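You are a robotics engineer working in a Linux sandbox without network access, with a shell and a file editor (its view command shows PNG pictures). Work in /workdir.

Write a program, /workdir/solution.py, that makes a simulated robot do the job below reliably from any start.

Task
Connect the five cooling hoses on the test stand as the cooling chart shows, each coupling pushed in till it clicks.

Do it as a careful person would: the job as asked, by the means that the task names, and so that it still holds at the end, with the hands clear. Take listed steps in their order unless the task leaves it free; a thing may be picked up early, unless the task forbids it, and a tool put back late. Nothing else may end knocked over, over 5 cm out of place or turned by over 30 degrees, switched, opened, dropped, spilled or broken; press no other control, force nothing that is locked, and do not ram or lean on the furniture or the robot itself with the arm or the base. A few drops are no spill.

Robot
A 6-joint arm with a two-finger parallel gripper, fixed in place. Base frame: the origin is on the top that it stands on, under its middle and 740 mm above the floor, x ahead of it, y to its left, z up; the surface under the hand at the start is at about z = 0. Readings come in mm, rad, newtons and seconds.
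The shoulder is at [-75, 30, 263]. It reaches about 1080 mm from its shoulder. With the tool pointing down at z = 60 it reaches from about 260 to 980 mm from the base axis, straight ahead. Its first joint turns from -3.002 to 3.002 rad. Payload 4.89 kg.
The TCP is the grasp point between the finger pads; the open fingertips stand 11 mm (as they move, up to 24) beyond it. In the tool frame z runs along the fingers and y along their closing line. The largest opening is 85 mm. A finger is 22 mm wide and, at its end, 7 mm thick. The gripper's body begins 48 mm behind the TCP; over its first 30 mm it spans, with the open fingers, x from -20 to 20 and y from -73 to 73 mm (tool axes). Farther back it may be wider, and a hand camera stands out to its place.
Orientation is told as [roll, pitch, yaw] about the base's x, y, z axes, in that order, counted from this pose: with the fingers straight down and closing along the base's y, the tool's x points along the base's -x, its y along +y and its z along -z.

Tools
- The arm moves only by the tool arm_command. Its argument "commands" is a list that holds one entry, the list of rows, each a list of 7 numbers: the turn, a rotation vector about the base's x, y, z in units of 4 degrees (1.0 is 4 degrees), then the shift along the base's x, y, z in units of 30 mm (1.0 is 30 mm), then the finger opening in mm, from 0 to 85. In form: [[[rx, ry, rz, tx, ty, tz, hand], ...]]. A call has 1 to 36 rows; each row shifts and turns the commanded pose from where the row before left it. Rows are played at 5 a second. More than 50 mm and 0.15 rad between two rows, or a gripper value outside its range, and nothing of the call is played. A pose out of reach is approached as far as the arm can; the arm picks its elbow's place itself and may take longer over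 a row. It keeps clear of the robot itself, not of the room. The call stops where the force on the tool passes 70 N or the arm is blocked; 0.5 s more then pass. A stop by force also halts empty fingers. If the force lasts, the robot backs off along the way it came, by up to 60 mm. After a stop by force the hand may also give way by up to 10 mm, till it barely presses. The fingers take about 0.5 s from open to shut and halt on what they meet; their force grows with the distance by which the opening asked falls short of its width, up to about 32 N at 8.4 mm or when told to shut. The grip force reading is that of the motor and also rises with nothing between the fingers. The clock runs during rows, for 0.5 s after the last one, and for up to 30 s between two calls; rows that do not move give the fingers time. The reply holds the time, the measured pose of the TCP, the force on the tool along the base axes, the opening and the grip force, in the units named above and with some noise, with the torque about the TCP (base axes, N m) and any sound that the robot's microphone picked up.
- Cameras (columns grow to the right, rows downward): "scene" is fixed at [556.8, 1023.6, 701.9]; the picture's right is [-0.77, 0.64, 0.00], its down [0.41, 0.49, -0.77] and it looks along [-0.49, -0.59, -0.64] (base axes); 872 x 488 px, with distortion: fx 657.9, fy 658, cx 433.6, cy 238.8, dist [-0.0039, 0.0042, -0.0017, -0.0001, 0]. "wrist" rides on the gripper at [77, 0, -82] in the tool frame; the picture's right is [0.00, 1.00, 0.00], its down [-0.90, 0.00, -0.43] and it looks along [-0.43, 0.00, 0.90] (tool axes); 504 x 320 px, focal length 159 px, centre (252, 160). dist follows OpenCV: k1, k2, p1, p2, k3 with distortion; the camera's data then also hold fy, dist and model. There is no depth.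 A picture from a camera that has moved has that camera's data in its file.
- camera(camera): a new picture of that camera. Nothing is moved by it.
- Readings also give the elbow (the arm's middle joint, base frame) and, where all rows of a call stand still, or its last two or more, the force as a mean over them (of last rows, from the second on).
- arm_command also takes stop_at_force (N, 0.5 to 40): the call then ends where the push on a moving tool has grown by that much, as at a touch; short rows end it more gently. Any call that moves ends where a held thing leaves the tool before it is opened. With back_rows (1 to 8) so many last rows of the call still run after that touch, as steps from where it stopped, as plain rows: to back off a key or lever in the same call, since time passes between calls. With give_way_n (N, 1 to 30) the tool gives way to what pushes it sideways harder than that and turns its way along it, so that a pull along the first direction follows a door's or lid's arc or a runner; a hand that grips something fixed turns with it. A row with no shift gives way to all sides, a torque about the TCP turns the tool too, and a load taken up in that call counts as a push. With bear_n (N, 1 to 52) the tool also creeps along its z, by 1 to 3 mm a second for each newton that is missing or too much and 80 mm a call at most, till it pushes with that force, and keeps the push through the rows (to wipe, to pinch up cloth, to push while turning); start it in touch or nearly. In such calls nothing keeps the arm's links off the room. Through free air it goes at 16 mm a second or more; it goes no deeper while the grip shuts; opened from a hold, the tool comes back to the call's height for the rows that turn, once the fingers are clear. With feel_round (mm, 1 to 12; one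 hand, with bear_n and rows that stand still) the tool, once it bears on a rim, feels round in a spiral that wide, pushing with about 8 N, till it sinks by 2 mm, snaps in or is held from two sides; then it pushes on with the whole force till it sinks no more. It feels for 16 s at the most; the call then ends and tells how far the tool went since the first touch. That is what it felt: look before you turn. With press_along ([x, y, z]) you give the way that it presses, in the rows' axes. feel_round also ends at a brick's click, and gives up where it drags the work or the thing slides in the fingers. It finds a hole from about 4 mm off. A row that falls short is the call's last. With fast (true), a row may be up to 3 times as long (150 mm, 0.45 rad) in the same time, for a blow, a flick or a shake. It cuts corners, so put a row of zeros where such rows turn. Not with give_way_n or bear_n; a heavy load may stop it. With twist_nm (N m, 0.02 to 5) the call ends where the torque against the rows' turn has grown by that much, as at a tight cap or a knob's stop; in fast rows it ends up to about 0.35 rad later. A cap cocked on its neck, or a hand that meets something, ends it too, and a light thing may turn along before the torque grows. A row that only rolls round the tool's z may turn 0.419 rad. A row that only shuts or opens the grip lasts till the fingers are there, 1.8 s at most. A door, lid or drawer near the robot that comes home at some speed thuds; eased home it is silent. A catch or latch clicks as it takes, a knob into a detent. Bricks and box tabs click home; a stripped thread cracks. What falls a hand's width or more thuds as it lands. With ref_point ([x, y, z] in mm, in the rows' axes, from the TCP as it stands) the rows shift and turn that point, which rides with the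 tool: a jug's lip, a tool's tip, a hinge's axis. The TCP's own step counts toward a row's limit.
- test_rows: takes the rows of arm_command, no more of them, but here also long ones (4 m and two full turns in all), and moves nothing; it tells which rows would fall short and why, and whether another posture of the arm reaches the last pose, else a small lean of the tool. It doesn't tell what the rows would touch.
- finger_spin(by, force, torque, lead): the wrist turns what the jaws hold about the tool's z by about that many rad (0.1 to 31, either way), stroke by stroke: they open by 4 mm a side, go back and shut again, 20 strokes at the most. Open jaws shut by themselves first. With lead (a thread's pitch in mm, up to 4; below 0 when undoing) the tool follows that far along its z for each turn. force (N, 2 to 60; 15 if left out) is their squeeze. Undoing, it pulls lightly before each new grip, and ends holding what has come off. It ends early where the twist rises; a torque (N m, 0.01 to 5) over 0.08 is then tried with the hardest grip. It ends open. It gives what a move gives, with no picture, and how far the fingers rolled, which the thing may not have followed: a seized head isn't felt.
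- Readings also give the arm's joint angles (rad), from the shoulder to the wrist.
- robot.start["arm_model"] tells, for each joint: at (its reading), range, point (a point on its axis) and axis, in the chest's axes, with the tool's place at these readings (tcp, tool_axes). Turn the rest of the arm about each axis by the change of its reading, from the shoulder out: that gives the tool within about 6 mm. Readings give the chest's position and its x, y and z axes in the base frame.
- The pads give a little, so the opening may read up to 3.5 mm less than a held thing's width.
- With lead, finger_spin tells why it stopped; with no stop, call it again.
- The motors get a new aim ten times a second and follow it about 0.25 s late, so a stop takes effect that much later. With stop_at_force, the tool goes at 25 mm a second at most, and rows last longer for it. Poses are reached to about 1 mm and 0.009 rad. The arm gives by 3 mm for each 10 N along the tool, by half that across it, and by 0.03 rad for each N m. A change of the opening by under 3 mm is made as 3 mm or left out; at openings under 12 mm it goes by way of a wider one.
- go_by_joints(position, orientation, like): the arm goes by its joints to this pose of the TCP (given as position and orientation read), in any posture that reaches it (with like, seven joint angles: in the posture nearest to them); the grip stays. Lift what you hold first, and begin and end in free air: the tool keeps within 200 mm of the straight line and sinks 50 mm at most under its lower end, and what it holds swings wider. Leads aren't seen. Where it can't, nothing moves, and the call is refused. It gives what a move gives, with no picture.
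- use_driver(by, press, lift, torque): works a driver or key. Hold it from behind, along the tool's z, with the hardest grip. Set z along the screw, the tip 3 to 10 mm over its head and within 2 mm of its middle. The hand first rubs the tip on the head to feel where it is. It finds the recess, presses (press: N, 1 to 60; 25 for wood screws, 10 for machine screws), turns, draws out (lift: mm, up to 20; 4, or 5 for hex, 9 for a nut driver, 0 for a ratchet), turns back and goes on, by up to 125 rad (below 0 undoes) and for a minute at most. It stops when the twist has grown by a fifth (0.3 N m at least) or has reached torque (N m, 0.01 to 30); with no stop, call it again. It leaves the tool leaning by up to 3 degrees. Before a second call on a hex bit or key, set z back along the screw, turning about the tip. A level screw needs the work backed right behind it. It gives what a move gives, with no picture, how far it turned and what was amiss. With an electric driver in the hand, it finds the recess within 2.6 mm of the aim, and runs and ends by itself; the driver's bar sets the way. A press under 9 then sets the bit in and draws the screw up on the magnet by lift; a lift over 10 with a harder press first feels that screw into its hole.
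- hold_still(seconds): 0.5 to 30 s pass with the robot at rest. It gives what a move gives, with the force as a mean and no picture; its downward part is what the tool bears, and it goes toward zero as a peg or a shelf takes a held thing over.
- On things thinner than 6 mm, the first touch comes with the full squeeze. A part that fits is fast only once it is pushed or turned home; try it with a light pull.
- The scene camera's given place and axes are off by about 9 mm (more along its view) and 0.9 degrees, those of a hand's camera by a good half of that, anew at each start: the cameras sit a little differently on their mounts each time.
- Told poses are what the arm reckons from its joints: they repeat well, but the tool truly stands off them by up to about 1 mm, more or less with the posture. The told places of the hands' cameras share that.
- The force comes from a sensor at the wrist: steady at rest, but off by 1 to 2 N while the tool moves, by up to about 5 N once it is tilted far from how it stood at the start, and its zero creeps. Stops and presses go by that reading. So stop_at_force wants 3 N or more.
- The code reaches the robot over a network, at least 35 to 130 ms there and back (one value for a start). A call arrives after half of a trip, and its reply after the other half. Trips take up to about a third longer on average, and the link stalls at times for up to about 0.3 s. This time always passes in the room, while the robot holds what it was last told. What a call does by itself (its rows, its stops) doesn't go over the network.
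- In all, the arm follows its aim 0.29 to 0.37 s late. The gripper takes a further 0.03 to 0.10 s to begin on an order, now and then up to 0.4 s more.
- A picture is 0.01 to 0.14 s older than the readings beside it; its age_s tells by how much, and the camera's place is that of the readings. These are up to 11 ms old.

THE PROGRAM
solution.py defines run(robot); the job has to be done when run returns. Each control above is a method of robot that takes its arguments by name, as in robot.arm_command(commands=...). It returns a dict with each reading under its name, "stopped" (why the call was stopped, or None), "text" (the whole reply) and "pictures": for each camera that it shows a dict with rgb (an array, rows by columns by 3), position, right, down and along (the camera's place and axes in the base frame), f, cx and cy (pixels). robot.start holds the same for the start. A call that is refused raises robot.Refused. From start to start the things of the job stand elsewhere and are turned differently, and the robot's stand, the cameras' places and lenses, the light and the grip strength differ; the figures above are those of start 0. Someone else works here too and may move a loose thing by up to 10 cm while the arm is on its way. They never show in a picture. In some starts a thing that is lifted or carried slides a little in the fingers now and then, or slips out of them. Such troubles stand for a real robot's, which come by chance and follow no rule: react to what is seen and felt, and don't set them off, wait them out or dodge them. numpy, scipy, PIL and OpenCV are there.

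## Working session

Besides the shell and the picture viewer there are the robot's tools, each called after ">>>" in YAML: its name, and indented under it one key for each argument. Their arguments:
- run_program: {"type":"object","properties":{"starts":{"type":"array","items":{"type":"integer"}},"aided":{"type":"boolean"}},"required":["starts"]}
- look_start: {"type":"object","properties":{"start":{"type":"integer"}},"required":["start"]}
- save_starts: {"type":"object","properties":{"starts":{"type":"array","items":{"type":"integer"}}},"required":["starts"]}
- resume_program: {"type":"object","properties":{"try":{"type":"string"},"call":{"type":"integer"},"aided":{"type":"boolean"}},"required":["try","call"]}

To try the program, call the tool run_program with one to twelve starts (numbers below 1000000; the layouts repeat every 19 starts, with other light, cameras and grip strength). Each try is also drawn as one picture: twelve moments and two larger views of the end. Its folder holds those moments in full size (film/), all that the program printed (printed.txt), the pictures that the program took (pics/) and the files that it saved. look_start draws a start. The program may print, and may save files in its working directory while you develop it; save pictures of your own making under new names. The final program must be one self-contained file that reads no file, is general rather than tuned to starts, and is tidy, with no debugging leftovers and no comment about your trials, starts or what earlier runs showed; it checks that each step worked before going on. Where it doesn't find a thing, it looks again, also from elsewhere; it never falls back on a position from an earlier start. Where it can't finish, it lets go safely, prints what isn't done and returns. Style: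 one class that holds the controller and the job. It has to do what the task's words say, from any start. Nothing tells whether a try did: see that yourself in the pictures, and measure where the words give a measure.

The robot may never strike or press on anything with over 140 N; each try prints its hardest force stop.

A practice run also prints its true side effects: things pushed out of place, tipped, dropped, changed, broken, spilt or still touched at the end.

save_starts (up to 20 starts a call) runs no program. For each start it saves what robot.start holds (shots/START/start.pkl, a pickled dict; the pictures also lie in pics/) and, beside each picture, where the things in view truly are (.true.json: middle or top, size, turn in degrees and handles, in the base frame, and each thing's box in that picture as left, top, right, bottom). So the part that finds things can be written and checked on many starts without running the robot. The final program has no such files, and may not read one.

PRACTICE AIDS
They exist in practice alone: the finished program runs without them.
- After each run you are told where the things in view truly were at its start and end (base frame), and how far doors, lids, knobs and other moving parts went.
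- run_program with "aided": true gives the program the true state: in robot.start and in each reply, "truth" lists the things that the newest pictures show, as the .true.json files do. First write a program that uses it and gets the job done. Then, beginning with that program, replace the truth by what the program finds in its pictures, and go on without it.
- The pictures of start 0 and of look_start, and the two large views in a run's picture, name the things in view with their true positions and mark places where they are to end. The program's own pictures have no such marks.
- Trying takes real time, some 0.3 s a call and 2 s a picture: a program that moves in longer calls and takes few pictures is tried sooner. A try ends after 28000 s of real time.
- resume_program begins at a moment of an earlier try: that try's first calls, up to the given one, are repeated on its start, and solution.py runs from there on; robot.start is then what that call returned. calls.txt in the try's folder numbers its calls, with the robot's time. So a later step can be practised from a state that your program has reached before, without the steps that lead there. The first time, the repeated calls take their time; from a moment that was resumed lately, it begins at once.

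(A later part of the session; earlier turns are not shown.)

>>> run_program:
  starts: [0,6,13,17,18,4,2,7,8,10,14,16]
  aided: true

```text
start 0: the program ran to its end; ended at 911 s after 612 calls; force stops 0; side effects: none; picture: runs/011_start0/film.png
truly, at the start (base frame, mm): blue hose middle [222.0, 350.0, 4.0]; blue coupling middle [323.0, 500.0, 7.0], turned 33.0 degrees; blue coupling middle [132.0, 191.0, 7.0], turned 55.0 degrees; yellow hose middle [137.0, 539.0, 4.0]; yellow coupling middle [246.0, 654.0, 7.0], turned 65.0 degrees; yellow coupling middle [30.0, 424.0, 7.0], turned 63.0 degrees; green hose middle [145.0, 294.0, 6.0]; green coupling middle [313.0, 359.0, 7.0], turned 106.0 degrees; green coupling middle [3.0, 184.0, 7.0], turned -43.0 degrees; white hose middle [-28.0, 470.0, 4.0]; white coupling middle [91.0, 556.0, 7.0], turned 119.0 degrees; white coupling middle [-148.0, 383.0, 7.0], turned 122.0 degrees; red hose middle [48.0, 465.0, 4.0]; red coupling middle [169.0, 602.0, 7.0], turned 56.0 degrees; red coupling middle [-72.0, 328.0, 7.0], turned 51.0 degrees
truly, at the end (base frame, mm): blue hose middle [201.0, 478.0, 148.0]; blue coupling middle [252.0, 536.0, 55.0], turned -61.0 degrees; blue coupling middle [148.0, 433.0, 55.0], turned 172.0 degrees; yellow hose middle [248.0, 526.0, 138.0]; yellow coupling middle [282.0, 566.0, 55.0], turned -53.0 degrees; yellow coupling middle [215.0, 499.0, 55.0], turned 111.0 degrees; green hose middle [138.0, 409.0, 148.0]; green coupling middle [185.0, 470.0, 55.0], turned -121.0 degrees; green coupling middle [82.0, 366.0, 55.0], turned -150.0 degrees; white hose middle [40.0, 319.0, 135.0]; white coupling middle [53.0, 337.0, 55.0], turned 4.0 degrees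; white coupling middle [16.0, 300.0, 55.0], turned 144.0 degrees; red hose middle [57.0, 331.0, 142.0]; red coupling middle [119.0, 403.0, 55.0], turned -64.0 degrees; red coupling middle [-14.0, 270.0, 55.0], turned 151.0 degrees
Setback: a move ended early (it fell short)
All five hoses are connected.

start 6: the program ran to its end; ended at 1350 s after 1326 calls; force stops 0; side effects: none; picture: runs/011_start6/film.png
truly, at the start (base frame, mm): blue hose middle [238.0, 345.0, 4.0]; blue coupling middle [330.0, 502.0, 7.0], turned 61.0 degrees; blue coupling middle [146.0, 187.0, 7.0], turned 62.0 degrees; yellow hose middle [14.0, 435.0, 9.0]; yellow coupling middle [149.0, 516.0, 17.0], turned -58.0 degrees; yellow coupling middle [-126.0, 363.0, 7.0], turned 118.0 degrees; green hose middle [109.0, 296.0, 4.0]; green coupling middle [239.0, 424.0, 7.0], turned 55.0 degrees; green coupling middle [-32.0, 181.0, 7.0], turned 39.0 degrees; white hose middle [35.0, 509.0, 4.0]; white coupling middle [142.0, 610.0, 7.0], turned 50.0 degrees; white coupling middle [-73.0, 408.0, 7.0], turned 50.0 degrees; red hose middle [109.0, 513.0, 4.0]; red coupling middle [242.0, 633.0, 7.0], turned 13.0 degrees; red coupling middle [-7.0, 373.0, 7.0], turned 32.0 degrees; cooling chart middle [446.0, 285.0, 133.0], turned -132.0 degrees
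truly, at the end (base frame, mm): blue hose middle [202.0, 475.0, 147.0]; blue coupling middle [252.0, 536.0, 55.0], turned -45.0 degrees; blue coupling middle [148.0, 433.0, 55.0], turned 105.0 degrees; yellow hose middle [252.0, 530.0, 138.0]; yellow coupling middle [282.0, 565.0, 55.0], turned 51.0 degrees; yellow coupling middle [215.0, 499.0, 55.0], turned 83.0 degrees; green hose middle [132.0, 412.0, 147.0]; green coupling middle [185.0, 470.0, 55.0], turned -46.0 degrees; green coupling middle [82.0, 366.0, 55.0], turned 114.0 degrees; white hose middle [31.0, 308.0, 135.0]; white coupling middle [53.0, 337.0, 55.0], turned -55.0 degrees; white coupling middle [15.0, 300.0, 55.0], turned 102.0 degrees; red hose middle [51.0, 339.0, 142.0]; red coupling middle [119.0, 403.0, 56.0], turned 67.0 degrees; red coupling middle [-14.0, 270.0, 55.0], turned -10.0 degrees
Setback: no clear way to push the green coupling
Setback: no clear way to push the green coupling
Setback: no clear way to push the green coupling
Setback: a move ended early (it fell short)
All five hoses are connected.

start 13: the program ran to its end; ended at 829 s after 517 calls; force stops 0; side effects: none; picture: runs/011_start13/film.png
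truly, at the start (base frame, mm): blue hose middle [427.0, -125.0, 4.0]; blue coupling middle [245.0, -130.0, 7.0], turned -172.0 degrees; blue coupling middle [610.0, -120.0, 7.0], turned -173.0 degrees; yellow hose middle [392.0, -379.0, 4.0]; yellow coupling middle [234.0, -387.0, 7.0], turned -145.0 degrees; yellow coupling middle [549.0, -371.0, 7.0], turned -144.0 degrees; green hose middle [427.0, -86.0, 4.0]; green coupling middle [244.0, -90.0, 7.0], turned -171.0 degrees; green coupling middle [609.0, -82.0, 7.0], turned -168.0 degrees; white hose middle [455.0, -335.0, 4.0]; white coupling middle [308.0, -334.0, 7.0], turned -91.0 degrees; white coupling middle [603.0, -337.0, 7.0], turned -88.0 degrees; red hose middle [454.0, -281.0, 4.0]; red coupling middle [272.0, -288.0, 7.0], turned -170.0 degrees; red coupling middle [637.0, -273.0, 7.0], turned -174.0 degrees; cooling chart middle [374.0, 96.0, 133.0], turned 13.0 degrees
truly, at the end (base frame, mm): blue hose middle [316.0, -196.0, 148.0]; blue coupling middle [243.0, -201.0, 55.0], turned 85.0 degrees; blue coupling middle [389.0, -201.0, 55.0], turned -86.0 degrees; yellow hose middle [248.0, -199.0, 139.0]; yellow coupling middle [201.0, -201.0, 55.0], turned 129.0 degrees; yellow coupling middle [295.0, -201.0, 55.0], turned -82.0 degrees; green hose middle [410.0, -191.0, 147.0]; green coupling middle [337.0, -201.0, 55.0], turned 72.0 degrees; green coupling middle [483.0, -201.0, 55.0], turned -82.0 degrees; white hose middle [559.0, -198.0, 134.0]; white coupling middle [525.0, -201.0, 55.0], turned 80.0 degrees; white coupling middle [577.0, -201.0, 55.0], turned -129.0 degrees; red hose middle [530.0, -194.0, 142.0]; red coupling middle [431.0, -201.0, 55.0], turned 74.0 degrees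; red coupling middle [619.0, -201.0, 55.0], turned -89.0 degrees; cooling chart middle [378.0, 95.0, 133.0], turned 12.0 degrees
Setback: did not find the chart
Setback: did not find the chart
Setback: did not find the chart
Setback: did not find the chart
Setback: did not find the chart
Setback: did not find the chart
Setback: did not find the chart
All five hoses are connected.

start 17: the program ran to its end; ended at 678 s after 495 calls; force stops 0; side effects: none; picture: runs/011_start17/film.png
truly, at the start (base frame, mm): blue hose middle [395.0, -119.0, 4.0]; blue coupling middle [213.0, -122.0, 7.0], turned -173.0 degrees; blue coupling middle [578.0, -116.0, 7.0], turned -174.0 degrees; yellow hose middle [377.0, -376.0, 4.0]; yellow coupling middle [219.0, -370.0, 7.0], turned -150.0 degrees; yellow coupling middle [534.0, -382.0, 7.0], turned -149.0 degrees; green hose middle [393.0, -52.0, 4.0]; green coupling middle [211.0, -37.0, 7.0], turned -177.0 degrees; green coupling middle [575.0, -67.0, 7.0], turned -173.0 degrees; white hose middle [494.0, -359.0, 4.0]; white coupling middle [347.0, -347.0, 7.0], turned -94.0 degrees; white coupling middle [641.0, -372.0, 7.0], turned -92.0 degrees; red hose middle [437.0, -300.0, 4.0]; red coupling middle [256.0, -276.0, 7.0], turned 180.0 degrees; red coupling middle [618.0, -325.0, 7.0], turned 176.0 degrees; cooling chart middle [410.0, 114.0, 133.0], turned 2.0 degrees
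truly, at the end (base frame, mm): blue hose middle [317.0, -197.0, 148.0]; blue coupling middle [243.0, -201.0, 55.0], turned 89.0 degrees; blue coupling middle [389.0, -201.0, 55.0], turned -87.0 degrees; yellow hose middle [254.0, -199.0, 138.0]; yellow coupling middle [201.0, -201.0, 55.0], turned 81.0 degrees; yellow coupling middle [295.0, -201.0, 55.0], turned -127.0 degrees; green hose middle [411.0, -191.0, 148.0]; green coupling middle [337.0, -201.0, 55.0], turned 69.0 degrees; green coupling middle [483.0, -201.0, 55.0], turned -81.0 degrees; white hose middle [546.0, -199.0, 134.0]; white coupling middle [525.0, -201.0, 55.0], turned 153.0 degrees; white coupling middle [577.0, -201.0, 55.0], turned -80.0 degrees; red hose middle [526.0, -195.0, 142.0]; red coupling middle [431.0, -201.0, 55.0], turned 92.0 degrees; red coupling middle [619.0, -201.0, 55.0], turned -82.0 degrees
All five hoses are connected.

start 18: the program ran to its end; ended at 861 s after 552 calls; force stops 0; side effects: none; picture: runs/011_start18/film.png
truly, at the start (base frame, mm): blue hose middle [436.0, -82.0, 4.0]; blue coupling middle [258.0, -42.0, 7.0], turned 173.0 degrees; blue coupling middle [614.0, -122.0, 7.0], turned 173.0 degrees; yellow hose middle [409.0, -380.0, 4.0]; yellow coupling middle [252.0, -372.0, 7.0], turned -150.0 degrees; yellow coupling middle [567.0, -388.0, 7.0], turned -150.0 degrees; green hose middle [369.0, -136.0, 4.0]; green coupling middle [187.0, -132.0, 7.0], turned -174.0 degrees; green coupling middle [552.0, -141.0, 7.0], turned -170.0 degrees; white hose middle [334.0, -351.0, 4.0]; white coupling middle [187.0, -358.0, 7.0], turned -86.0 degrees; white coupling middle [482.0, -343.0, 7.0], turned -84.0 degrees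; red hose middle [416.0, -316.0, 4.0]; red coupling middle [233.0, -314.0, 7.0], turned -173.0 degrees; red coupling middle [598.0, -317.0, 7.0], turned -177.0 degrees
truly, at the end (base frame, mm): blue hose middle [317.0, -192.0, 148.0]; blue coupling middle [243.0, -201.0, 55.0], turned 81.0 degrees; blue coupling middle [389.0, -201.0, 55.0], turned -86.0 degrees; yellow hose middle [248.0, -198.0, 139.0]; yellow coupling middle [201.0, -201.0, 55.0], turned 130.0 degrees; yellow coupling middle [295.0, -201.0, 55.0], turned -81.0 degrees; green hose middle [411.0, -195.0, 148.0]; green coupling middle [337.0, -201.0, 55.0], turned 79.0 degrees; green coupling middle [483.0, -201.0, 55.0], turned -89.0 degrees; white hose middle [547.0, -199.0, 135.0]; white coupling middle [525.0, -201.0, 55.0], turned 136.0 degrees; white coupling middle [577.0, -201.0, 55.0], turned -81.0 degrees; red hose middle [527.0, -196.0, 142.0]; red coupling middle [431.0, -201.0, 55.0], turned 66.0 degrees; red coupling middle [619.0, -201.0, 55.0], turned -82.0 degrees
All five hoses are connected.

start 4: the program ran to its end; ended at 1087 s after 754 calls; force stops 0; side effects: none; picture: runs/011_start4/film.png
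truly, at the start (base frame, mm): blue hose middle [407.0, -136.0, 4.0]; blue coupling middle [224.0, -138.0, 7.0], turned -173.0 degrees; blue coupling middle [589.0, -133.0, 7.0], turned -174.0 degrees; yellow hose middle [308.0, -357.0, 4.0]; yellow coupling middle [151.0, -342.0, 7.0], turned -153.0 degrees; yellow coupling middle [465.0, -373.0, 7.0], turned -153.0 degrees; green hose middle [481.0, -47.0, 4.0]; green coupling middle [304.0, 1.0, 7.0], turned 172.0 degrees; green coupling middle [657.0, -94.0, 7.0], turned 176.0 degrees; white hose middle [420.0, -335.0, 4.0]; white coupling middle [272.0, -336.0, 7.0], turned -89.0 degrees; white coupling middle [567.0, -334.0, 7.0], turned -87.0 degrees; red hose middle [336.0, -281.0, 4.0]; red coupling middle [153.0, -269.0, 7.0], turned -176.0 degrees; red coupling middle [518.0, -292.0, 7.0], turned -180.0 degrees
truly, at the end (base frame, mm): blue hose middle [317.0, -196.0, 148.0]; blue coupling middle [243.0, -201.0, 55.0], turned 78.0 degrees; blue coupling middle [389.0, -201.0, 55.0], turned -82.0 degrees; yellow hose middle [254.0, -194.0, 138.0]; yellow coupling middle [201.0, -201.0, 55.0], turned 85.0 degrees; yellow coupling middle [295.0, -201.0, 55.0], turned -123.0 degrees; green hose middle [410.0, -191.0, 147.0]; green coupling middle [337.0, -201.0, 55.0], turned 78.0 degrees; green coupling middle [483.0, -201.0, 55.0], turned -81.0 degrees; white hose middle [546.0, -197.0, 135.0]; white coupling middle [525.0, -201.0, 55.0], turned 134.0 degrees; white coupling middle [577.0, -201.0, 55.0], turned -81.0 degrees; red hose middle [527.0, -194.0, 143.0]; red coupling middle [431.0, -201.0, 56.0], turned 67.0 degrees; red coupling middle [619.0, -201.0, 55.0], turned -73.0 degrees
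Setback: found no coupling that can be taken
Setback: found no coupling that can be taken
Setback: found no coupling that can be taken
Setback: found no coupling that can be taken
All five hoses are connected.

start 2: the program ran to its end; ended at 82 s after 35 calls; force stops 0; side effects: none; picture: runs/011_start2/film.png
truly, at the start (base frame, mm): blue hose middle [501.0, -107.0, 4.0]; blue coupling middle [320.0, -128.0, 7.0], turned -167.0 degrees; blue coupling middle [682.0, -86.0, 7.0], turned -168.0 degrees; yellow hose middle [431.0, -377.0, 4.0]; yellow coupling middle [274.0, -382.0, 7.0], turned -148.0 degrees; yellow coupling middle [589.0, -372.0, 7.0], turned -148.0 degrees; green hose middle [396.0, -69.0, 4.0]; green coupling middle [216.0, -100.0, 7.0], turned -163.0 degrees; green coupling middle [576.0, -38.0, 7.0], turned -159.0 degrees; white hose middle [585.0, -152.0, 37.0]; white coupling middle [661.0, -30.0, 9.0], turned -27.0 degrees; white coupling middle [500.0, -269.0, 38.0], turned 138.0 degrees; red hose middle [344.0, -322.0, 4.0]; red coupling middle [164.0, -347.0, 7.0], turned -179.0 degrees; red coupling middle [523.0, -288.0, 7.0], turned -166.0 degrees
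truly, at the end (base frame, mm): blue hose middle [501.0, -107.0, 4.0]; blue coupling middle [320.0, -128.0, 7.0], turned -167.0 degrees; blue coupling middle [682.0, -86.0, 7.0], turned -168.0 degrees; yellow hose middle [431.0, -377.0, 4.0]; yellow coupling middle [274.0, -382.0, 7.0], turned -148.0 degrees; yellow coupling middle [589.0, -372.0, 7.0], turned -148.0 degrees; green hose middle [396.0, -69.0, 4.0]; green coupling middle [216.0, -100.0, 7.0], turned -163.0 degrees; green coupling middle [576.0, -38.0, 7.0], turned -159.0 degrees; white hose middle [585.0, -152.0, 37.0]; white coupling middle [661.0, -30.0, 9.0], turned -27.0 degrees; white coupling middle [500.0, -269.0, 38.0], turned 138.0 degrees; red hose middle [344.0, -322.0, 4.0]; red coupling middle [164.0, -347.0, 7.0], turned -179.0 degrees; red coupling middle [523.0, -288.0, 7.0], turned -166.0 degrees; cooling chart middle [451.0, 109.0, 133.0], turned 4.0 degrees
Setback: the hand cannot get at the chart
Setback: the hand cannot get at the chart
Setback: the hand cannot get at the chart
Setback: the hand cannot get at the chart
Setback: the hand cannot get at the chart
Setback: the hand cannot get at the chart
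Setback: the hand cannot get at the chart
Not connected: UPPER OUT, UPPER IN, LOWER IN, LOWER OUT, WATER FLOW, WATER RETURN, INVERTER IN, INVERTER OUT, METER IN, METER OUT

start 7: the program ran to its end; ended at 687 s after 482 calls; force stops 0; side effects: none; picture: runs/011_start7/film.png
truly, at the start (base frame, mm): blue hose middle [406.0, -129.0, 4.0]; blue coupling middle [223.0, -132.0, 7.0], turned -173.0 degrees; blue coupling middle [588.0, -125.0, 7.0], turned -174.0 degrees; yellow hose middle [468.0, -286.0, 18.0]; yellow coupling middle [329.0, -225.0, 57.0], turned 150.0 degrees; yellow coupling middle [613.0, -342.0, 7.0], turned 164.0 degrees; green hose middle [505.0, -108.0, 4.0]; green coupling middle [323.0, -103.0, 7.0], turned -174.0 degrees; green coupling middle [688.0, -114.0, 7.0], turned -170.0 degrees; white hose middle [289.0, -306.0, 4.0]; white coupling middle [146.0, -271.0, 7.0], turned -157.0 degrees; white coupling middle [433.0, -339.0, 7.0], turned -160.0 degrees; red hose middle [391.0, -295.0, 8.0]; red coupling middle [226.0, -366.0, 8.0], turned 119.0 degrees; red coupling middle [570.0, -275.0, 7.0], turned -91.0 degrees; cooling chart middle [536.0, 109.0, 133.0], turned 4.0 degrees
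truly, at the end (base frame, mm): blue hose middle [317.0, -195.0, 148.0]; blue coupling middle [243.0, -201.0, 55.0], turned 89.0 degrees; blue coupling middle [389.0, -201.0, 55.0], turned -86.0 degrees; yellow hose middle [248.0, -199.0, 138.0]; yellow coupling middle [201.0, -201.0, 55.0], turned 144.0 degrees; yellow coupling middle [295.0, -201.0, 55.0], turned -81.0 degrees; green hose middle [410.0, -190.0, 147.0]; green coupling middle [337.0, -201.0, 55.0], turned 83.0 degrees; green coupling middle [483.0, -201.0, 55.0], turned -82.0 degrees; white hose middle [547.0, -200.0, 135.0]; white coupling middle [525.0, -201.0, 55.0], turned 137.0 degrees; white coupling middle [577.0, -201.0, 55.0], turned -81.0 degrees; red hose middle [528.0, -196.0, 141.0]; red coupling middle [431.0, -201.0, 55.0], turned 141.0 degrees; red coupling middle [619.0, -201.0, 55.0], turned -141.0 degrees
All five hoses are connected.

start 8: the program ran to its end; ended at 738 s after 520 calls; force stops 0; side effects: none; picture: runs/011_start8/film.png
truly, at the start (base frame, mm): blue hose middle [461.0, -73.0, 6.0]; blue coupling middle [290.0, -9.0, 7.0], turned 83.0 degrees; blue coupling middle [637.0, -118.0, 7.0], turned -143.0 degrees; yellow hose middle [383.0, -382.0, 4.0]; yellow coupling middle [226.0, -382.0, 7.0], turned -176.0 degrees; yellow coupling middle [541.0, -381.0, 7.0], turned -179.0 degrees; green hose middle [375.0, -90.0, 4.0]; green coupling middle [196.0, -122.0, 7.0], turned -157.0 degrees; green coupling middle [556.0, -90.0, 7.0], turned 119.0 degrees; white hose middle [413.0, -362.0, 6.0]; white coupling middle [269.0, -397.0, 8.0], turned 28.0 degrees; white coupling middle [558.0, -338.0, 7.0], turned -163.0 degrees;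 red hose middle [338.0, -317.0, 4.0]; red coupling middle [161.0, -364.0, 7.0], turned -153.0 degrees; red coupling middle [516.0, -283.0, 7.0], turned -153.0 degrees; cooling chart middle [433.0, 77.0, 133.0], turned -8.0 degrees
truly, at the end (base frame, mm): blue hose middle [316.0, -194.0, 148.0]; blue coupling middle [243.0, -201.0, 55.0], turned 79.0 degrees; blue coupling middle [389.0, -201.0, 55.0], turned -82.0 degrees; yellow hose middle [253.0, -198.0, 139.0]; yellow coupling middle [201.0, -201.0, 55.0], turned 79.0 degrees; yellow coupling middle [295.0, -201.0, 56.0], turned -136.0 degrees; green hose middle [411.0, -195.0, 148.0]; green coupling middle [337.0, -201.0, 55.0], turned 75.0 degrees; green coupling middle [483.0, -201.0, 55.0], turned -82.0 degrees; white hose middle [547.0, -199.0, 135.0]; white coupling middle [525.0, -201.0, 55.0], turned 140.0 degrees; white coupling middle [577.0, -201.0, 55.0], turned -87.0 degrees; red hose middle [529.0, -196.0, 142.0]; red coupling middle [431.0, -201.0, 55.0], turned 81.0 degrees; red coupling middle [619.0, -201.0, 55.0], turned -79.0 degrees; cooling chart middle [433.0, 77.0, 133.0], turned -8.0 degrees
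All five hoses are connected.

start 10: the program ran to its end; ended at 714 s after 489 calls; force stops 0; side effects: none; picture: runs/011_start10/film.png
truly, at the start (base frame, mm): blue hose middle [462.0, -128.0, 4.0]; blue coupling middle [280.0, -132.0, 7.0], turned -173.0 degrees; blue coupling middle [645.0, -125.0, 7.0], turned -174.0 degrees; yellow hose middle [545.0, -363.0, 7.0]; yellow coupling middle [395.0, -411.0, 7.0], turned -69.0 degrees; yellow coupling middle [695.0, -314.0, 7.0], turned 108.0 degrees; green hose middle [373.0, -65.0, 4.0]; green coupling middle [192.0, -43.0, 7.0], turned -179.0 degrees; green coupling middle [554.0, -87.0, 7.0], turned -176.0 degrees; white hose middle [435.0, -360.0, 4.0]; white coupling middle [291.0, -330.0, 7.0], turned -148.0 degrees; white coupling middle [571.0, -415.0, 7.0], turned -117.0 degrees; red hose middle [389.0, -314.0, 4.0]; red coupling middle [207.0, -301.0, 7.0], turned -179.0 degrees; red coupling middle [571.0, -311.0, 7.0], turned -162.0 degrees; green leaf spring middle [-136.0, -335.0, 44.0], turned 90.0 degrees
truly, at the end (base frame, mm): blue hose middle [317.0, -196.0, 148.0]; blue coupling middle [243.0, -201.0, 55.0], turned 91.0 degrees; blue coupling middle [389.0, -201.0, 55.0], turned -86.0 degrees; yellow hose middle [253.0, -200.0, 139.0]; yellow coupling middle [201.0, -201.0, 55.0], turned 23.0 degrees; yellow coupling middle [295.0, -201.0, 55.0], turned -64.0 degrees; green hose middle [412.0, -192.0, 148.0]; green coupling middle [337.0, -201.0, 56.0], turned 70.0 degrees; green coupling middle [483.0, -201.0, 55.0], turned -81.0 degrees; white hose middle [559.0, -200.0, 135.0]; white coupling middle [525.0, -201.0, 56.0], turned 82.0 degrees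; white coupling middle [577.0, -201.0, 55.0], turned -147.0 degrees; red hose middle [529.0, -195.0, 142.0]; red coupling middle [431.0, -201.0, 55.0], turned 81.0 degrees; red coupling middle [619.0, -201.0, 55.0], turned -75.0 degrees; cooling chart middle [490.0, 90.0, 133.0], turned 14.0 degrees
All five hoses are connected.

start 14: the program ran to its end; ended at 1784 s after 1165 calls; force stops 0; side effects: none; picture: runs/011_start14/film.png
truly, at the start (base frame, mm): blue hose middle [389.0, -84.0, 7.0]; blue coupling middle [212.0, -118.0, 7.0], turned -84.0 degrees; blue coupling middle [554.0, -9.0, 7.0], turned 120.0 degrees; yellow hose middle [319.0, -336.0, 4.0]; yellow coupling middle [163.0, -313.0, 7.0], turned -177.0 degrees; yellow coupling middle [475.0, -359.0, 7.0], turned -173.0 degrees; green hose middle [504.0, -111.0, 4.0]; green coupling middle [327.0, -70.0, 7.0], turned 169.0 degrees; green coupling middle [682.0, -153.0, 7.0], turned 170.0 degrees; white hose middle [413.0, -302.0, 5.0]; white coupling middle [266.0, -286.0, 8.0], turned 86.0 degrees; white coupling middle [555.0, -339.0, 7.0], turned -107.0 degrees; red hose middle [417.0, -284.0, 4.0]; red coupling middle [235.0, -273.0, 7.0], turned -178.0 degrees; red coupling middle [599.0, -294.0, 7.0], turned 176.0 degrees
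truly, at the end (base frame, mm): blue hose middle [413.0, -250.0, 33.0]; blue coupling middle [377.0, -84.0, 11.0], turned 163.0 degrees; blue coupling middle [510.0, -347.0, 7.0], turned 117.0 degrees; yellow hose middle [248.0, -197.0, 139.0]; yellow coupling middle [201.0, -201.0, 56.0], turned 155.0 degrees; yellow coupling middle [295.0, -201.0, 55.0], turned -92.0 degrees; green hose middle [415.0, -196.0, 148.0]; green coupling middle [337.0, -201.0, 55.0], turned 82.0 degrees; green coupling middle [483.0, -201.0, 55.0], turned -66.0 degrees; white hose middle [556.0, -194.0, 134.0]; white coupling middle [525.0, -201.0, 55.0], turned 138.0 degrees; white coupling middle [577.0, -201.0, 55.0], turned 170.0 degrees; red hose middle [526.0, -202.0, 142.0]; red coupling middle [431.0, -201.0, 55.0], turned 112.0 degrees; red coupling middle [619.0, -201.0, 55.0], turned -74.0 degrees
Setback: the blue coupling did not click into WATER FLOW
Setback: no clear way to push the blue coupling
Setback: found no coupling that can be taken
Not connected: UPPER IN, WATER FLOW

start 16: the program ran to its end; ended at 875 s after 595 calls; force stops 0; side effects: none; picture: runs/011_start16/film.png
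truly, at the start (base frame, mm): blue hose middle [511.0, -52.0, 5.0]; blue coupling middle [330.0, -64.0, 7.0], turned 99.0 degrees; blue coupling middle [693.0, -66.0, 7.0], turned -96.0 degrees; yellow hose middle [337.0, -312.0, 4.0]; yellow coupling middle [186.0, -355.0, 7.0], turned 148.0 degrees; yellow coupling middle [487.0, -270.0, 7.0], turned -83.0 degrees; green hose middle [463.0, -115.0, 4.0]; green coupling middle [281.0, -102.0, 7.0], turned -171.0 degrees; green coupling middle [645.0, -130.0, 7.0], turned -180.0 degrees; white hose middle [510.0, -308.0, 4.0]; white coupling middle [376.0, -369.0, 7.0], turned -132.0 degrees; white coupling middle [651.0, -269.0, 7.0], turned 165.0 degrees; red hose middle [408.0, -300.0, 8.0]; red coupling middle [228.0, -277.0, 7.0], turned -20.0 degrees; red coupling middle [585.0, -344.0, 8.0], turned -18.0 degrees
truly, at the end (base frame, mm): blue hose middle [316.0, -200.0, 148.0]; blue coupling middle [243.0, -201.0, 55.0], turned 124.0 degrees; blue coupling middle [389.0, -201.0, 55.0], turned -138.0 degrees; yellow hose middle [253.0, -194.0, 138.0]; yellow coupling middle [201.0, -201.0, 55.0], turned 90.0 degrees; yellow coupling middle [295.0, -201.0, 55.0], turned -124.0 degrees; green hose middle [415.0, -193.0, 147.0]; green coupling middle [337.0, -201.0, 55.0], turned 83.0 degrees; green coupling middle [483.0, -201.0, 55.0], turned -67.0 degrees; white hose middle [558.0, -201.0, 135.0]; white coupling middle [525.0, -201.0, 55.0], turned 80.0 degrees; white coupling middle [577.0, -201.0, 55.0], turned -140.0 degrees; red hose middle [526.0, -196.0, 142.0]; red coupling middle [431.0, -201.0, 55.0], turned 96.0 degrees; red coupling middle [619.0, -201.0, 55.0], turned -79.0 degrees; cooling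 chart middle [482.0, 55.0, 133.0], turned -4.0 degrees
All five hoses are connected.
```

```bash
cd /workdir; ls -la --time-style=full-iso runs/011_start*/dbg.txt | awk '{print $7,$9}'; grep -h '!!' runs/011_start*/dbg.txt | cut -c1-150 | sed 's/^\[[0-9]*\]//' | sort | uniq -c | sort -rn | head; echo; head -8 runs/011_start2/dbg.txt | cut -c1-200; for s in 13 17; do echo == $s; grep -E 'room|chart|SETB|bearings' runs/011_start$s/dbg.txt | cut -c1-200; done; grep -H room runs/011_start*/dbg.txt | cut -c1-120
```

```text
13:53:35.502278694 runs/011_start0/dbg.txt
13:47:52.145712539 runs/011_start10/dbg.txt
13:51:22.823785351 runs/011_start13/dbg.txt
14:16:59.533066829 runs/011_start14/dbg.txt
13:51:43.756188076 runs/011_start16/dbg.txt
13:47:19.321943844 runs/011_start17/dbg.txt
13:52:41.843223782 runs/011_start18/dbg.txt
13:34:29.593287793 runs/011_start2/dbg.txt
13:57:36.625809084 runs/011_start4/dbg.txt
14:23:34.752466341 runs/011_start6/dbg.txt
13:47:39.062297544 runs/011_start7/dbg.txt
13:46:39.152006915 runs/011_start8/dbg.txt
      1  !! the upper arm leant on something, up to 22 N
      1  !! the upper arm leant on something, up to 21 N

[4|13] room [458.    36.9    0.1    1.25] -10.37 
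[5|13] SETBACK the hand cannot get at the chart 
[9|24] room [456.5   37.9    0.09   1.26] -12.1 
[10|24] SETBACK the hand cannot get at the chart 
[14|37] room [456.5   37.4    0.09   1.2 ] -4.38 
[15|37] SETBACK the hand cannot get at the chart 
[19|49] room [456.5   37.4    0.1    1.26] -13.04 
[20|49] SETBACK the hand cannot get at the chart 
== 13
[4|9] room [399.98   0.43   0.23   1.03] -56.07 
[11|20] chart held 3.3 [ 2.9 -0.6  1.5] [30.    0.26 -0.3   0.  ] 
[13|25] chart slid 3.3 [ 1.9 -1.   2.6] [ 0.23 -2.19  0.54] 
[18|33] room [426.07 -11.31  -0.03   0.98] 7.23 
[42|67] bearings [ 201.01 -200.22    0.  ] 45.47 [429.17  -4.9   -0.03   1.07] {'blue': [1, 4], 'yellow': [0, 2], 'green': [3, 6], 'white': [7, 8], 'red': [5, 9]} 
[498|704] chart back [28.19 -5.33 -0.27  0.06] 
[506|726] chart held 3.3 [ 2.8 -0.4  2.2] [-28.19   5.33   0.27   0.  ] 
[508|730] chart slid 3.3 [ 2.9 -0.8  1. ] [-0.11 -0.89  0.23] 
[511|733] SETBACK did not find the chart 
[512|733] SETBACK did not find the chart 
[513|733] SETBACK did not find the chart 
[514|733] SETBACK did not find the chart 
[515|733] SETBACK did not find the chart 
[516|733] SETBACK did not find the chart 
[517|733] SETBACK did not find the chart 
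== 17
[4|11] room [432.72  19.46   0.03   1.04] 4.8 
[28|46] bearings [ 201.76 -201.19    0.  ] 45.46 [423.26  17.81   0.01   1.07] {'blue': [1, 4], 'yellow': [0, 2], 'green': [3, 6], 'white': [7, 8], 'red': [5, 9]} 
runs/011_start13/dbg.txt:[4|9] room [399.98   0.43   0.23   1.03] -56.07 
runs/011_start13/dbg.txt:[18|33] room [426.07 -11.31  -0.03   0.98] 7.23 
runs/011_start17/dbg.txt:[4|11] room [432.72  19.46   0.03   1.04] 4.8 
runs/011_start18/dbg.txt:[4|12] room [477.17  17.29   0.08   1.1 ] 18.33 
runs/011_start2/dbg.txt:[4|13] room [458.    36.9    0.1    1.25] -10.37 
runs/011_start2/dbg.txt:[9|24] room [456.5   37.9    0.09   1.26] -12.1 
runs/011_start2/dbg.txt:[14|37] room [456.5   37.4    0.09   1.2 ] -4.38 
runs/011_start2/dbg.txt:[19|49] room [456.5   37.4    0.1    1.26] -13.04 
runs/011_start2/dbg.txt:[24|59] room [456.    37.9    0.09   1.2 ] -4.09 
runs/011_start2/dbg.txt:[29|69] room [456.    37.9    0.09   1.2 ] -4.09 
runs/011_start2/dbg.txt:[34|79] room [457.5   37.9    0.09   1.22] -7.31 
runs/011_start8/dbg.txt:[4|8] room [420.21 -27.05  -0.14   1.03] 10.67 
```

```bash
cd /workdir && cut -c1-250 runs/011_start14/dbg.txt | sed 's/heard: snap/SNAP/'
```

```text
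[25|38] bearings [ 201.12 -201.36    0.  ] 45.54 [419.19  43.58  -0.14   1.04] {'blue': [1, 4], 'yellow': [0, 2], 'green': [3, 6], 'white': [7, 8], 'red': [5, 9]} 
[52|61] ends g0.70@468,50,7 b0.67@24,83,8 g0.62@138,127,7 w0.59@340,-134,8 y0.59@-25,-114,7 y0.59@260,-157,7 r0.57@385,-92,7 b0.51@341,184,7 r0.51@47,-72,7 w0.44@79,-86,8 -11.08 ('blue', ([342., 185.,   7.]), 'grasp') 
[61|104] close blue 0.64 0.69 tilt 89 ('err', ([-1.2,  0.3,  0.4]), 90)
[66|110] taken 0.91 32 86.0 4.5 14.4 0.0 
[72|130] hover 14.8 ('err', ([ 1.9, -8.6,  4.5]), 54)
[93|152] in 7.88 10.0/0 11.6/4 12.0/12 13.3/12 15.2/12 16.7/15 17.3/20 18.5/22 19.2/23 20.2/24 21.2/25 22.0/24 23.0/25 23.6/24 24.0/29 24.1/30 24.1/30 24.1/30 24.1/31 [-1.2  1.8 31.1]  14.4 
[118|179] in 8.98 11.2/1 13.3/1 15.3/0 17.4/1 18.8/1 20.7/1 22.8/1 23.4/6 23.5/12 23.6/20 24.0/26 24.1/30 24.1/31 24.1/31 24.2/31 24.2/34 24.2/34 24.2/34 24.2/34 24.2/34 24.2/34 [ 0.2  0.  34. ]  14.4 
[122|182] SETBACK the blue coupling did not click into WATER FLOW 
[151|223] ends g0.68@468,49,7 w0.63@341,-134,8 y0.60@-26,-113,7 b0.57@106,62,16 y0.56@261,-157,7 g0.56@137,124,7 b0.56@365,-108,9 r0.54@384,-92,7 r0.52@47,-72,7 w0.47@79,-86,8 -11.09 ('green', ([138., 125.,   7.]), 'grasp') 
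[160|264] close green 0.71 0.76 tilt 87 ('err', ([ 0.7, -0.4,  0.2]), 90)
[165|270] taken 0.91 32 86.0 4.5 14.4 0.0 
[171|290] hover 14.4 ('err', ([0.9, 0.4, 0.5]), 1)
[179|300] in 4.75 4.6/2 6.2/5 7.4/10 7.8/14 8.9/19 12.8/10 [-0.1  1.1 10.5] SNAP 14.4 
[193|311] ends g0.72@261,-101,27 1.46 ('green', ([ 262., -101.,   27.]), 'grasp') 
[202|322] close green 0.72 0.71 tilt 40 ('err', ([0. , 0.1, 0.9]), 43)
[207|328] taken 1.45 32 80.0 8.0 14.0 0.0 
[211|337] hover 14.0 ('err', ([-0.1, -0.6,  0.5]), 1)
[219|347] in 5.02 4.8/2 6.4/4 7.3/10 8.1/14 8.9/18 12.9/10 [ 0.5 -0.7 10.1] SNAP 14.0 
[289|374] ends w0.64@341,-134,8 b0.60@366,-107,8 y0.60@261,-157,7 y0.59@-26,-114,7 w0.53@78,-86,9 r0.52@384,-92,7 r0.51@48,-73,9 b0.50@107,62,16 -3.14 ('blue', ([107.,  62.,  17.]), 'push') 
[295|452] pushed blue 0.0 [-0.09  0.17 -0.52] 
[317|477] ends r0.61@384,-92,7 y0.59@261,-157,7 y0.58@-25,-114,7 w0.56@341,-135,8 b0.54@356,-113,7 r0.51@48,-73,9 w0.50@79,-86,9 b0.50@116,73,16 0.52 ('blue', ([117.,  74.,  16.]), 'push') 
[323|518] pushed blue 0.0 [-0.12 -0.27 -0.22] 
[346|542] ends r0.61@384,-92,7 y0.59@-25,-114,7 y0.59@261,-157,7 w0.54@341,-135,8 w0.54@78,-86,9 b0.53@356,-113,7 r0.51@48,-74,9 b0.41@144,105,14 -4.29 ('blue', ([145., 105.,  14.]), 'push') 
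[352|583] pushed blue 0.0 [-0.72  0.45  0.62] 
[387|617] ends y0.62@-25,-114,8 w0.59@79,-87,11 r0.58@385,-92,7 r0.56@48,-74,10 y0.56@261,-156,7 w0.46@341,-136,9 b0.45@159,116,14 b0.40@356,-114,9 -5.17 ('blue', ([160., 117.,  15.]), 'push') 
[393|653] pushed blue 0.0 [-0.34  0.2   0.19] 
[428|687] ends y0.61@-25,-114,8 r0.60@386,-92,7 w0.59@79,-87,11 r0.57@48,-73,9 y0.57@261,-156,7 w0.46@341,-135,10 b0.44@175,125,13 b0.40@357,-113,9 -4.85 ('blue', ([176., 126.,  14.]), 'push') 
[434|727] pushed blue 0.0 [ 0.8  -0.15 -0.07] 
[469|762] ends y0.62@-25,-114,8 r0.60@385,-92,7 w0.58@79,-87,11 r0.57@48,-73,9 y0.57@261,-156,7 w0.46@341,-136,9 b0.39@356,-114,9 b0.39@193,133,13 -3.8 ('blue', ([194., 134.,  14.]), 'push') 
[475|805] pushed blue 0.0 [-0.02  0.8   0.15] 
[537|846] ends y0.66@261,-157,10 r0.64@384,-93,8 y0.63@-25,-114,7 r0.62@47,-73,8 b0.59@356,-114,8 w0.57@341,-135,7 w0.53@78,-86,8 b0.53@212,139,14 -6.13 ('blue', ([212., 140.,  14.]), 'push') 
[543|886] pushed blue 0.0 [1.57 0.52 0.64] 
[605|927] ends y0.66@261,-157,10 r0.63@384,-93,9 r0.62@47,-73,8 y0.62@-25,-114,7 b0.59@356,-113,7 w0.58@341,-135,7 b0.55@193,133,14 w0.53@78,-86,8 -1.09 ('blue', ([193., 133.,  14.]), 'push') 
[611|961] pushed blue 0.0 [-0.22  0.43 -0.2 ] 
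[651|997] ends y0.62@260,-157,8 r0.62@385,-92,7 y0.59@-25,-114,7 r0.55@47,-72,8 w0.52@342,-135,7 w0.52@78,-85,8 b0.50@356,-114,8 b0.40@211,138,13 0.32 ('yellow', ([ 261., -157.,    8.]), 'grasp') 
[660|1032] close yellow 0.69 0.7 tilt 89 ('err', ([-1.1,  1.4,  0. ]), 90)
[665|1038] taken 0.91 32 86.0 4.5 14.4 0.0 
[670|1054] hover 14.0 ('err', ([ 0.9, -1.6,  2.5]), 1)
[674|1061] rim 2.12 ['2.1/9', '2.1/16'] 
[683|1071] in 6.08 6.3/7 8.7/7 9.3/10 10.4/16 11.0/20 15.2/10 [ 0.   0.4 10. ] SNAP 14.0 
[699|1082] ends y0.62@-42,-109,32 0.72 ('yellow', ([ -43., -110.,   33.]), 'grasp') 
[708|1091] close yellow 0.63 0.64 tilt 24 ('err', ([-0.4,  0.6,  1.1]), 27)
[713|1097] taken 0.71 32 80.0 8.0 14.4 0.0 
[717|1104] hover 14.4 ('err', ([-0.1,  0.4,  0.5]), 0)
[724|1113] in 5.44 5.8/8 8.3/7 8.9/10 10.0/14 13.6/10 [ 0.  -1.3 10.1] SNAP 14.0 
[764|1149] ends r0.62@385,-92,6 r0.55@47,-72,8 w0.52@78,-85,8 b0.52@356,-114,7 w0.52@341,-135,7 b0.39@211,138,13 0.98 ('blue', ([211., 139.,  14.]), 'push') 
[765|1149] SETBACK no clear way to push the blue coupling 
[799|1204] ends r0.63@384,-93,8 w0.61@79,-87,11 r0.58@47,-73,9 w0.58@341,-136,8 b0.56@356,-114,8 b0.45@210,139,14 4.94 ('blue', ([211., 139.,  14.]), 'push') 
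[805|1241] pushed blue 0.0 [ 0.11 -0.53 -0.12] 
[840|1274] ends r0.59@385,-92,7 w0.59@79,-87,11 r0.58@48,-73,9 w0.46@341,-135,7 b0.42@356,-114,8 b0.40@191,131,13 5.88 ('blue', ([191., 132.,  14.]), 'push') 
[846|1310] pushed blue 0.0 [0.45 0.79 0.27] 
[883|1345] ends r0.59@385,-92,7 w0.59@79,-87,11 r0.58@47,-73,9 b0.49@209,138,13 w0.46@341,-135,7 b0.42@356,-114,8 8.92 ('blue', ([ 356., -114.,    9.]), 'push') 
[889|1388] pushed blue 0.0 [0.97 1.67 1.84] 
[924|1420] ends b0.63@361,-156,8 r0.60@385,-92,7 w0.59@79,-86,11 r0.58@48,-73,9 w0.52@328,-169,8 b0.50@214,113,14 -6.02 ('blue', ([215., 114.,  14.]), 'push') 
[930|1454] pushed blue 0.0 [-0.73 -0.82  0.47] 
[931|1456] ends  inf None 
[932|1456] SETBACK found no coupling that can be taken 
[957|1484] ends r0.67@385,-92,8 w0.58@328,-169,7 w0.52@79,-86,9 r0.50@48,-73,9 9.93 ('white', ([ 79., -86.,   9.]), 'push') 
[963|1520] pushed white 0.0 [-0.32 -1.36 -0.47] 
[989|1546] ends r0.68@385,-92,8 r0.64@47,-73,8 w0.58@329,-168,7 w0.56@78,-109,8 4.56 ('white', ([  79., -109.,    9.]), 'grasp') 
[998|1568] close white 0.65 0.68 tilt 87 ('err', ([-0.5,  0.4, -0.5]), 90)
[1003|1574] taken 1.12 32 86.0 3.2 14.0 0.0 
[1009|1592] hover 14.0 ('err', ([-0.1,  0.4, -0.5]), 2)
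[1017|1603] in 4.38 4.0/3 5.7/5 6.2/8 7.3/15 7.8/18 12.4/11 [ 0.2  1.1 10.8] SNAP 14.0 
[1028|1611] ends w0.67@448,-101,33 4.9 ('white', ([ 449., -101.,   33.]), 'grasp') 
[1037|1620] close white 0.69 0.73 tilt 21 ('err', ([-0.3, -0.1,  0.3]), 26)
[1042|1625] taken 0.83 32 80.0 8.0 14.4 0.0 
[1046|1632] hover 14.0 ('err', ([-0.1,  0.5, -0.5]), 3)
[1054|1642] in 3.73 4.1/6 6.6/3 7.3/7 8.2/12 8.9/16 13.2/10 [-0.1  1.2 10. ] SNAP 14.0 
[1080|1669] ends r0.67@385,-92,7 r0.64@47,-73,8 21.36 ('red', ([385., -92.,   8.]), 'grasp') 
[1089|1688] close red 0.76 0.75 tilt 90 ('err', ([-0.5,  1.4,  0. ]), 90)
[1094|1695] taken 2.16 26 86.0 4.5 14.4 0.0 
[1099|1711] hover 14.0 ('err', ([-0.1, -1.5,  0.5]), 3)
[1103|1718] rim 0.41 ['0.4/7', '0.5/14'] 
[1113|1728] in 1.72 3.1/3 4.2/7 6.6/5 7.4/9 8.2/13 9.2/17 13.2/11 [-0.9  0.5 10.7] SNAP 14.0 
[1127|1740] ends r0.69@262,-99,34 6.31 ('red', ([ 262., -100.,   35.]), 'grasp') 
[1136|1751] close red 0.61 0.66 tilt 13 ('err', ([0.1, 0. , 0.8]), 13)
[1141|1757] taken 0.48 32 74.0 8.0 14.0 0.0 
[1145|1764] hover 14.0 ('err', ([-0.1,  0.4,  0.5]), 2)
[1153|1775] in 4.77 5.0/7 7.4/7 8.0/11 9.2/17 9.8/21 13.6/14 [ 0.4  0.7 14.2] SNAP 14.0 
```

```bash
cd /workdir; ls; ls runs | tail -30; wc -l src/*.py; cat build.sh
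```

```text
build.sh
dev
pics
runs
shots
solution.py
src
start0
v
008_start1
008_start11
008_start12
008_start13
008_start14
008_start15
008_start16
008_start17
008_start18
008_start3
008_start8
008_start9
009_start5
009_start9
010_start0
010_start13
010_start5
010_start9
011_start0
011_start10
011_start13
011_start14
011_start16
011_start17
011_start18
011_start2
011_start4
011_start6
011_start7
011_start8
  186 src/00_head.py
  289 src/10_arm.py
  235 src/20_see.py
  111 src/25_chart.py
  335 src/30_find.py
  390 src/40_hand.py
  159 src/90_job.py
 1705 total
#!/bin/bash
cd /workdir
cat src/*.py > dev/core.py
if [ "$1" = final ]; then grep -v '#DBG' dev/core.py > solution.py; else cat dev/core.py dev/wrap.py > solution.py; fi
python3 -m py_compile solution.py && rm -rf __pycache__
```

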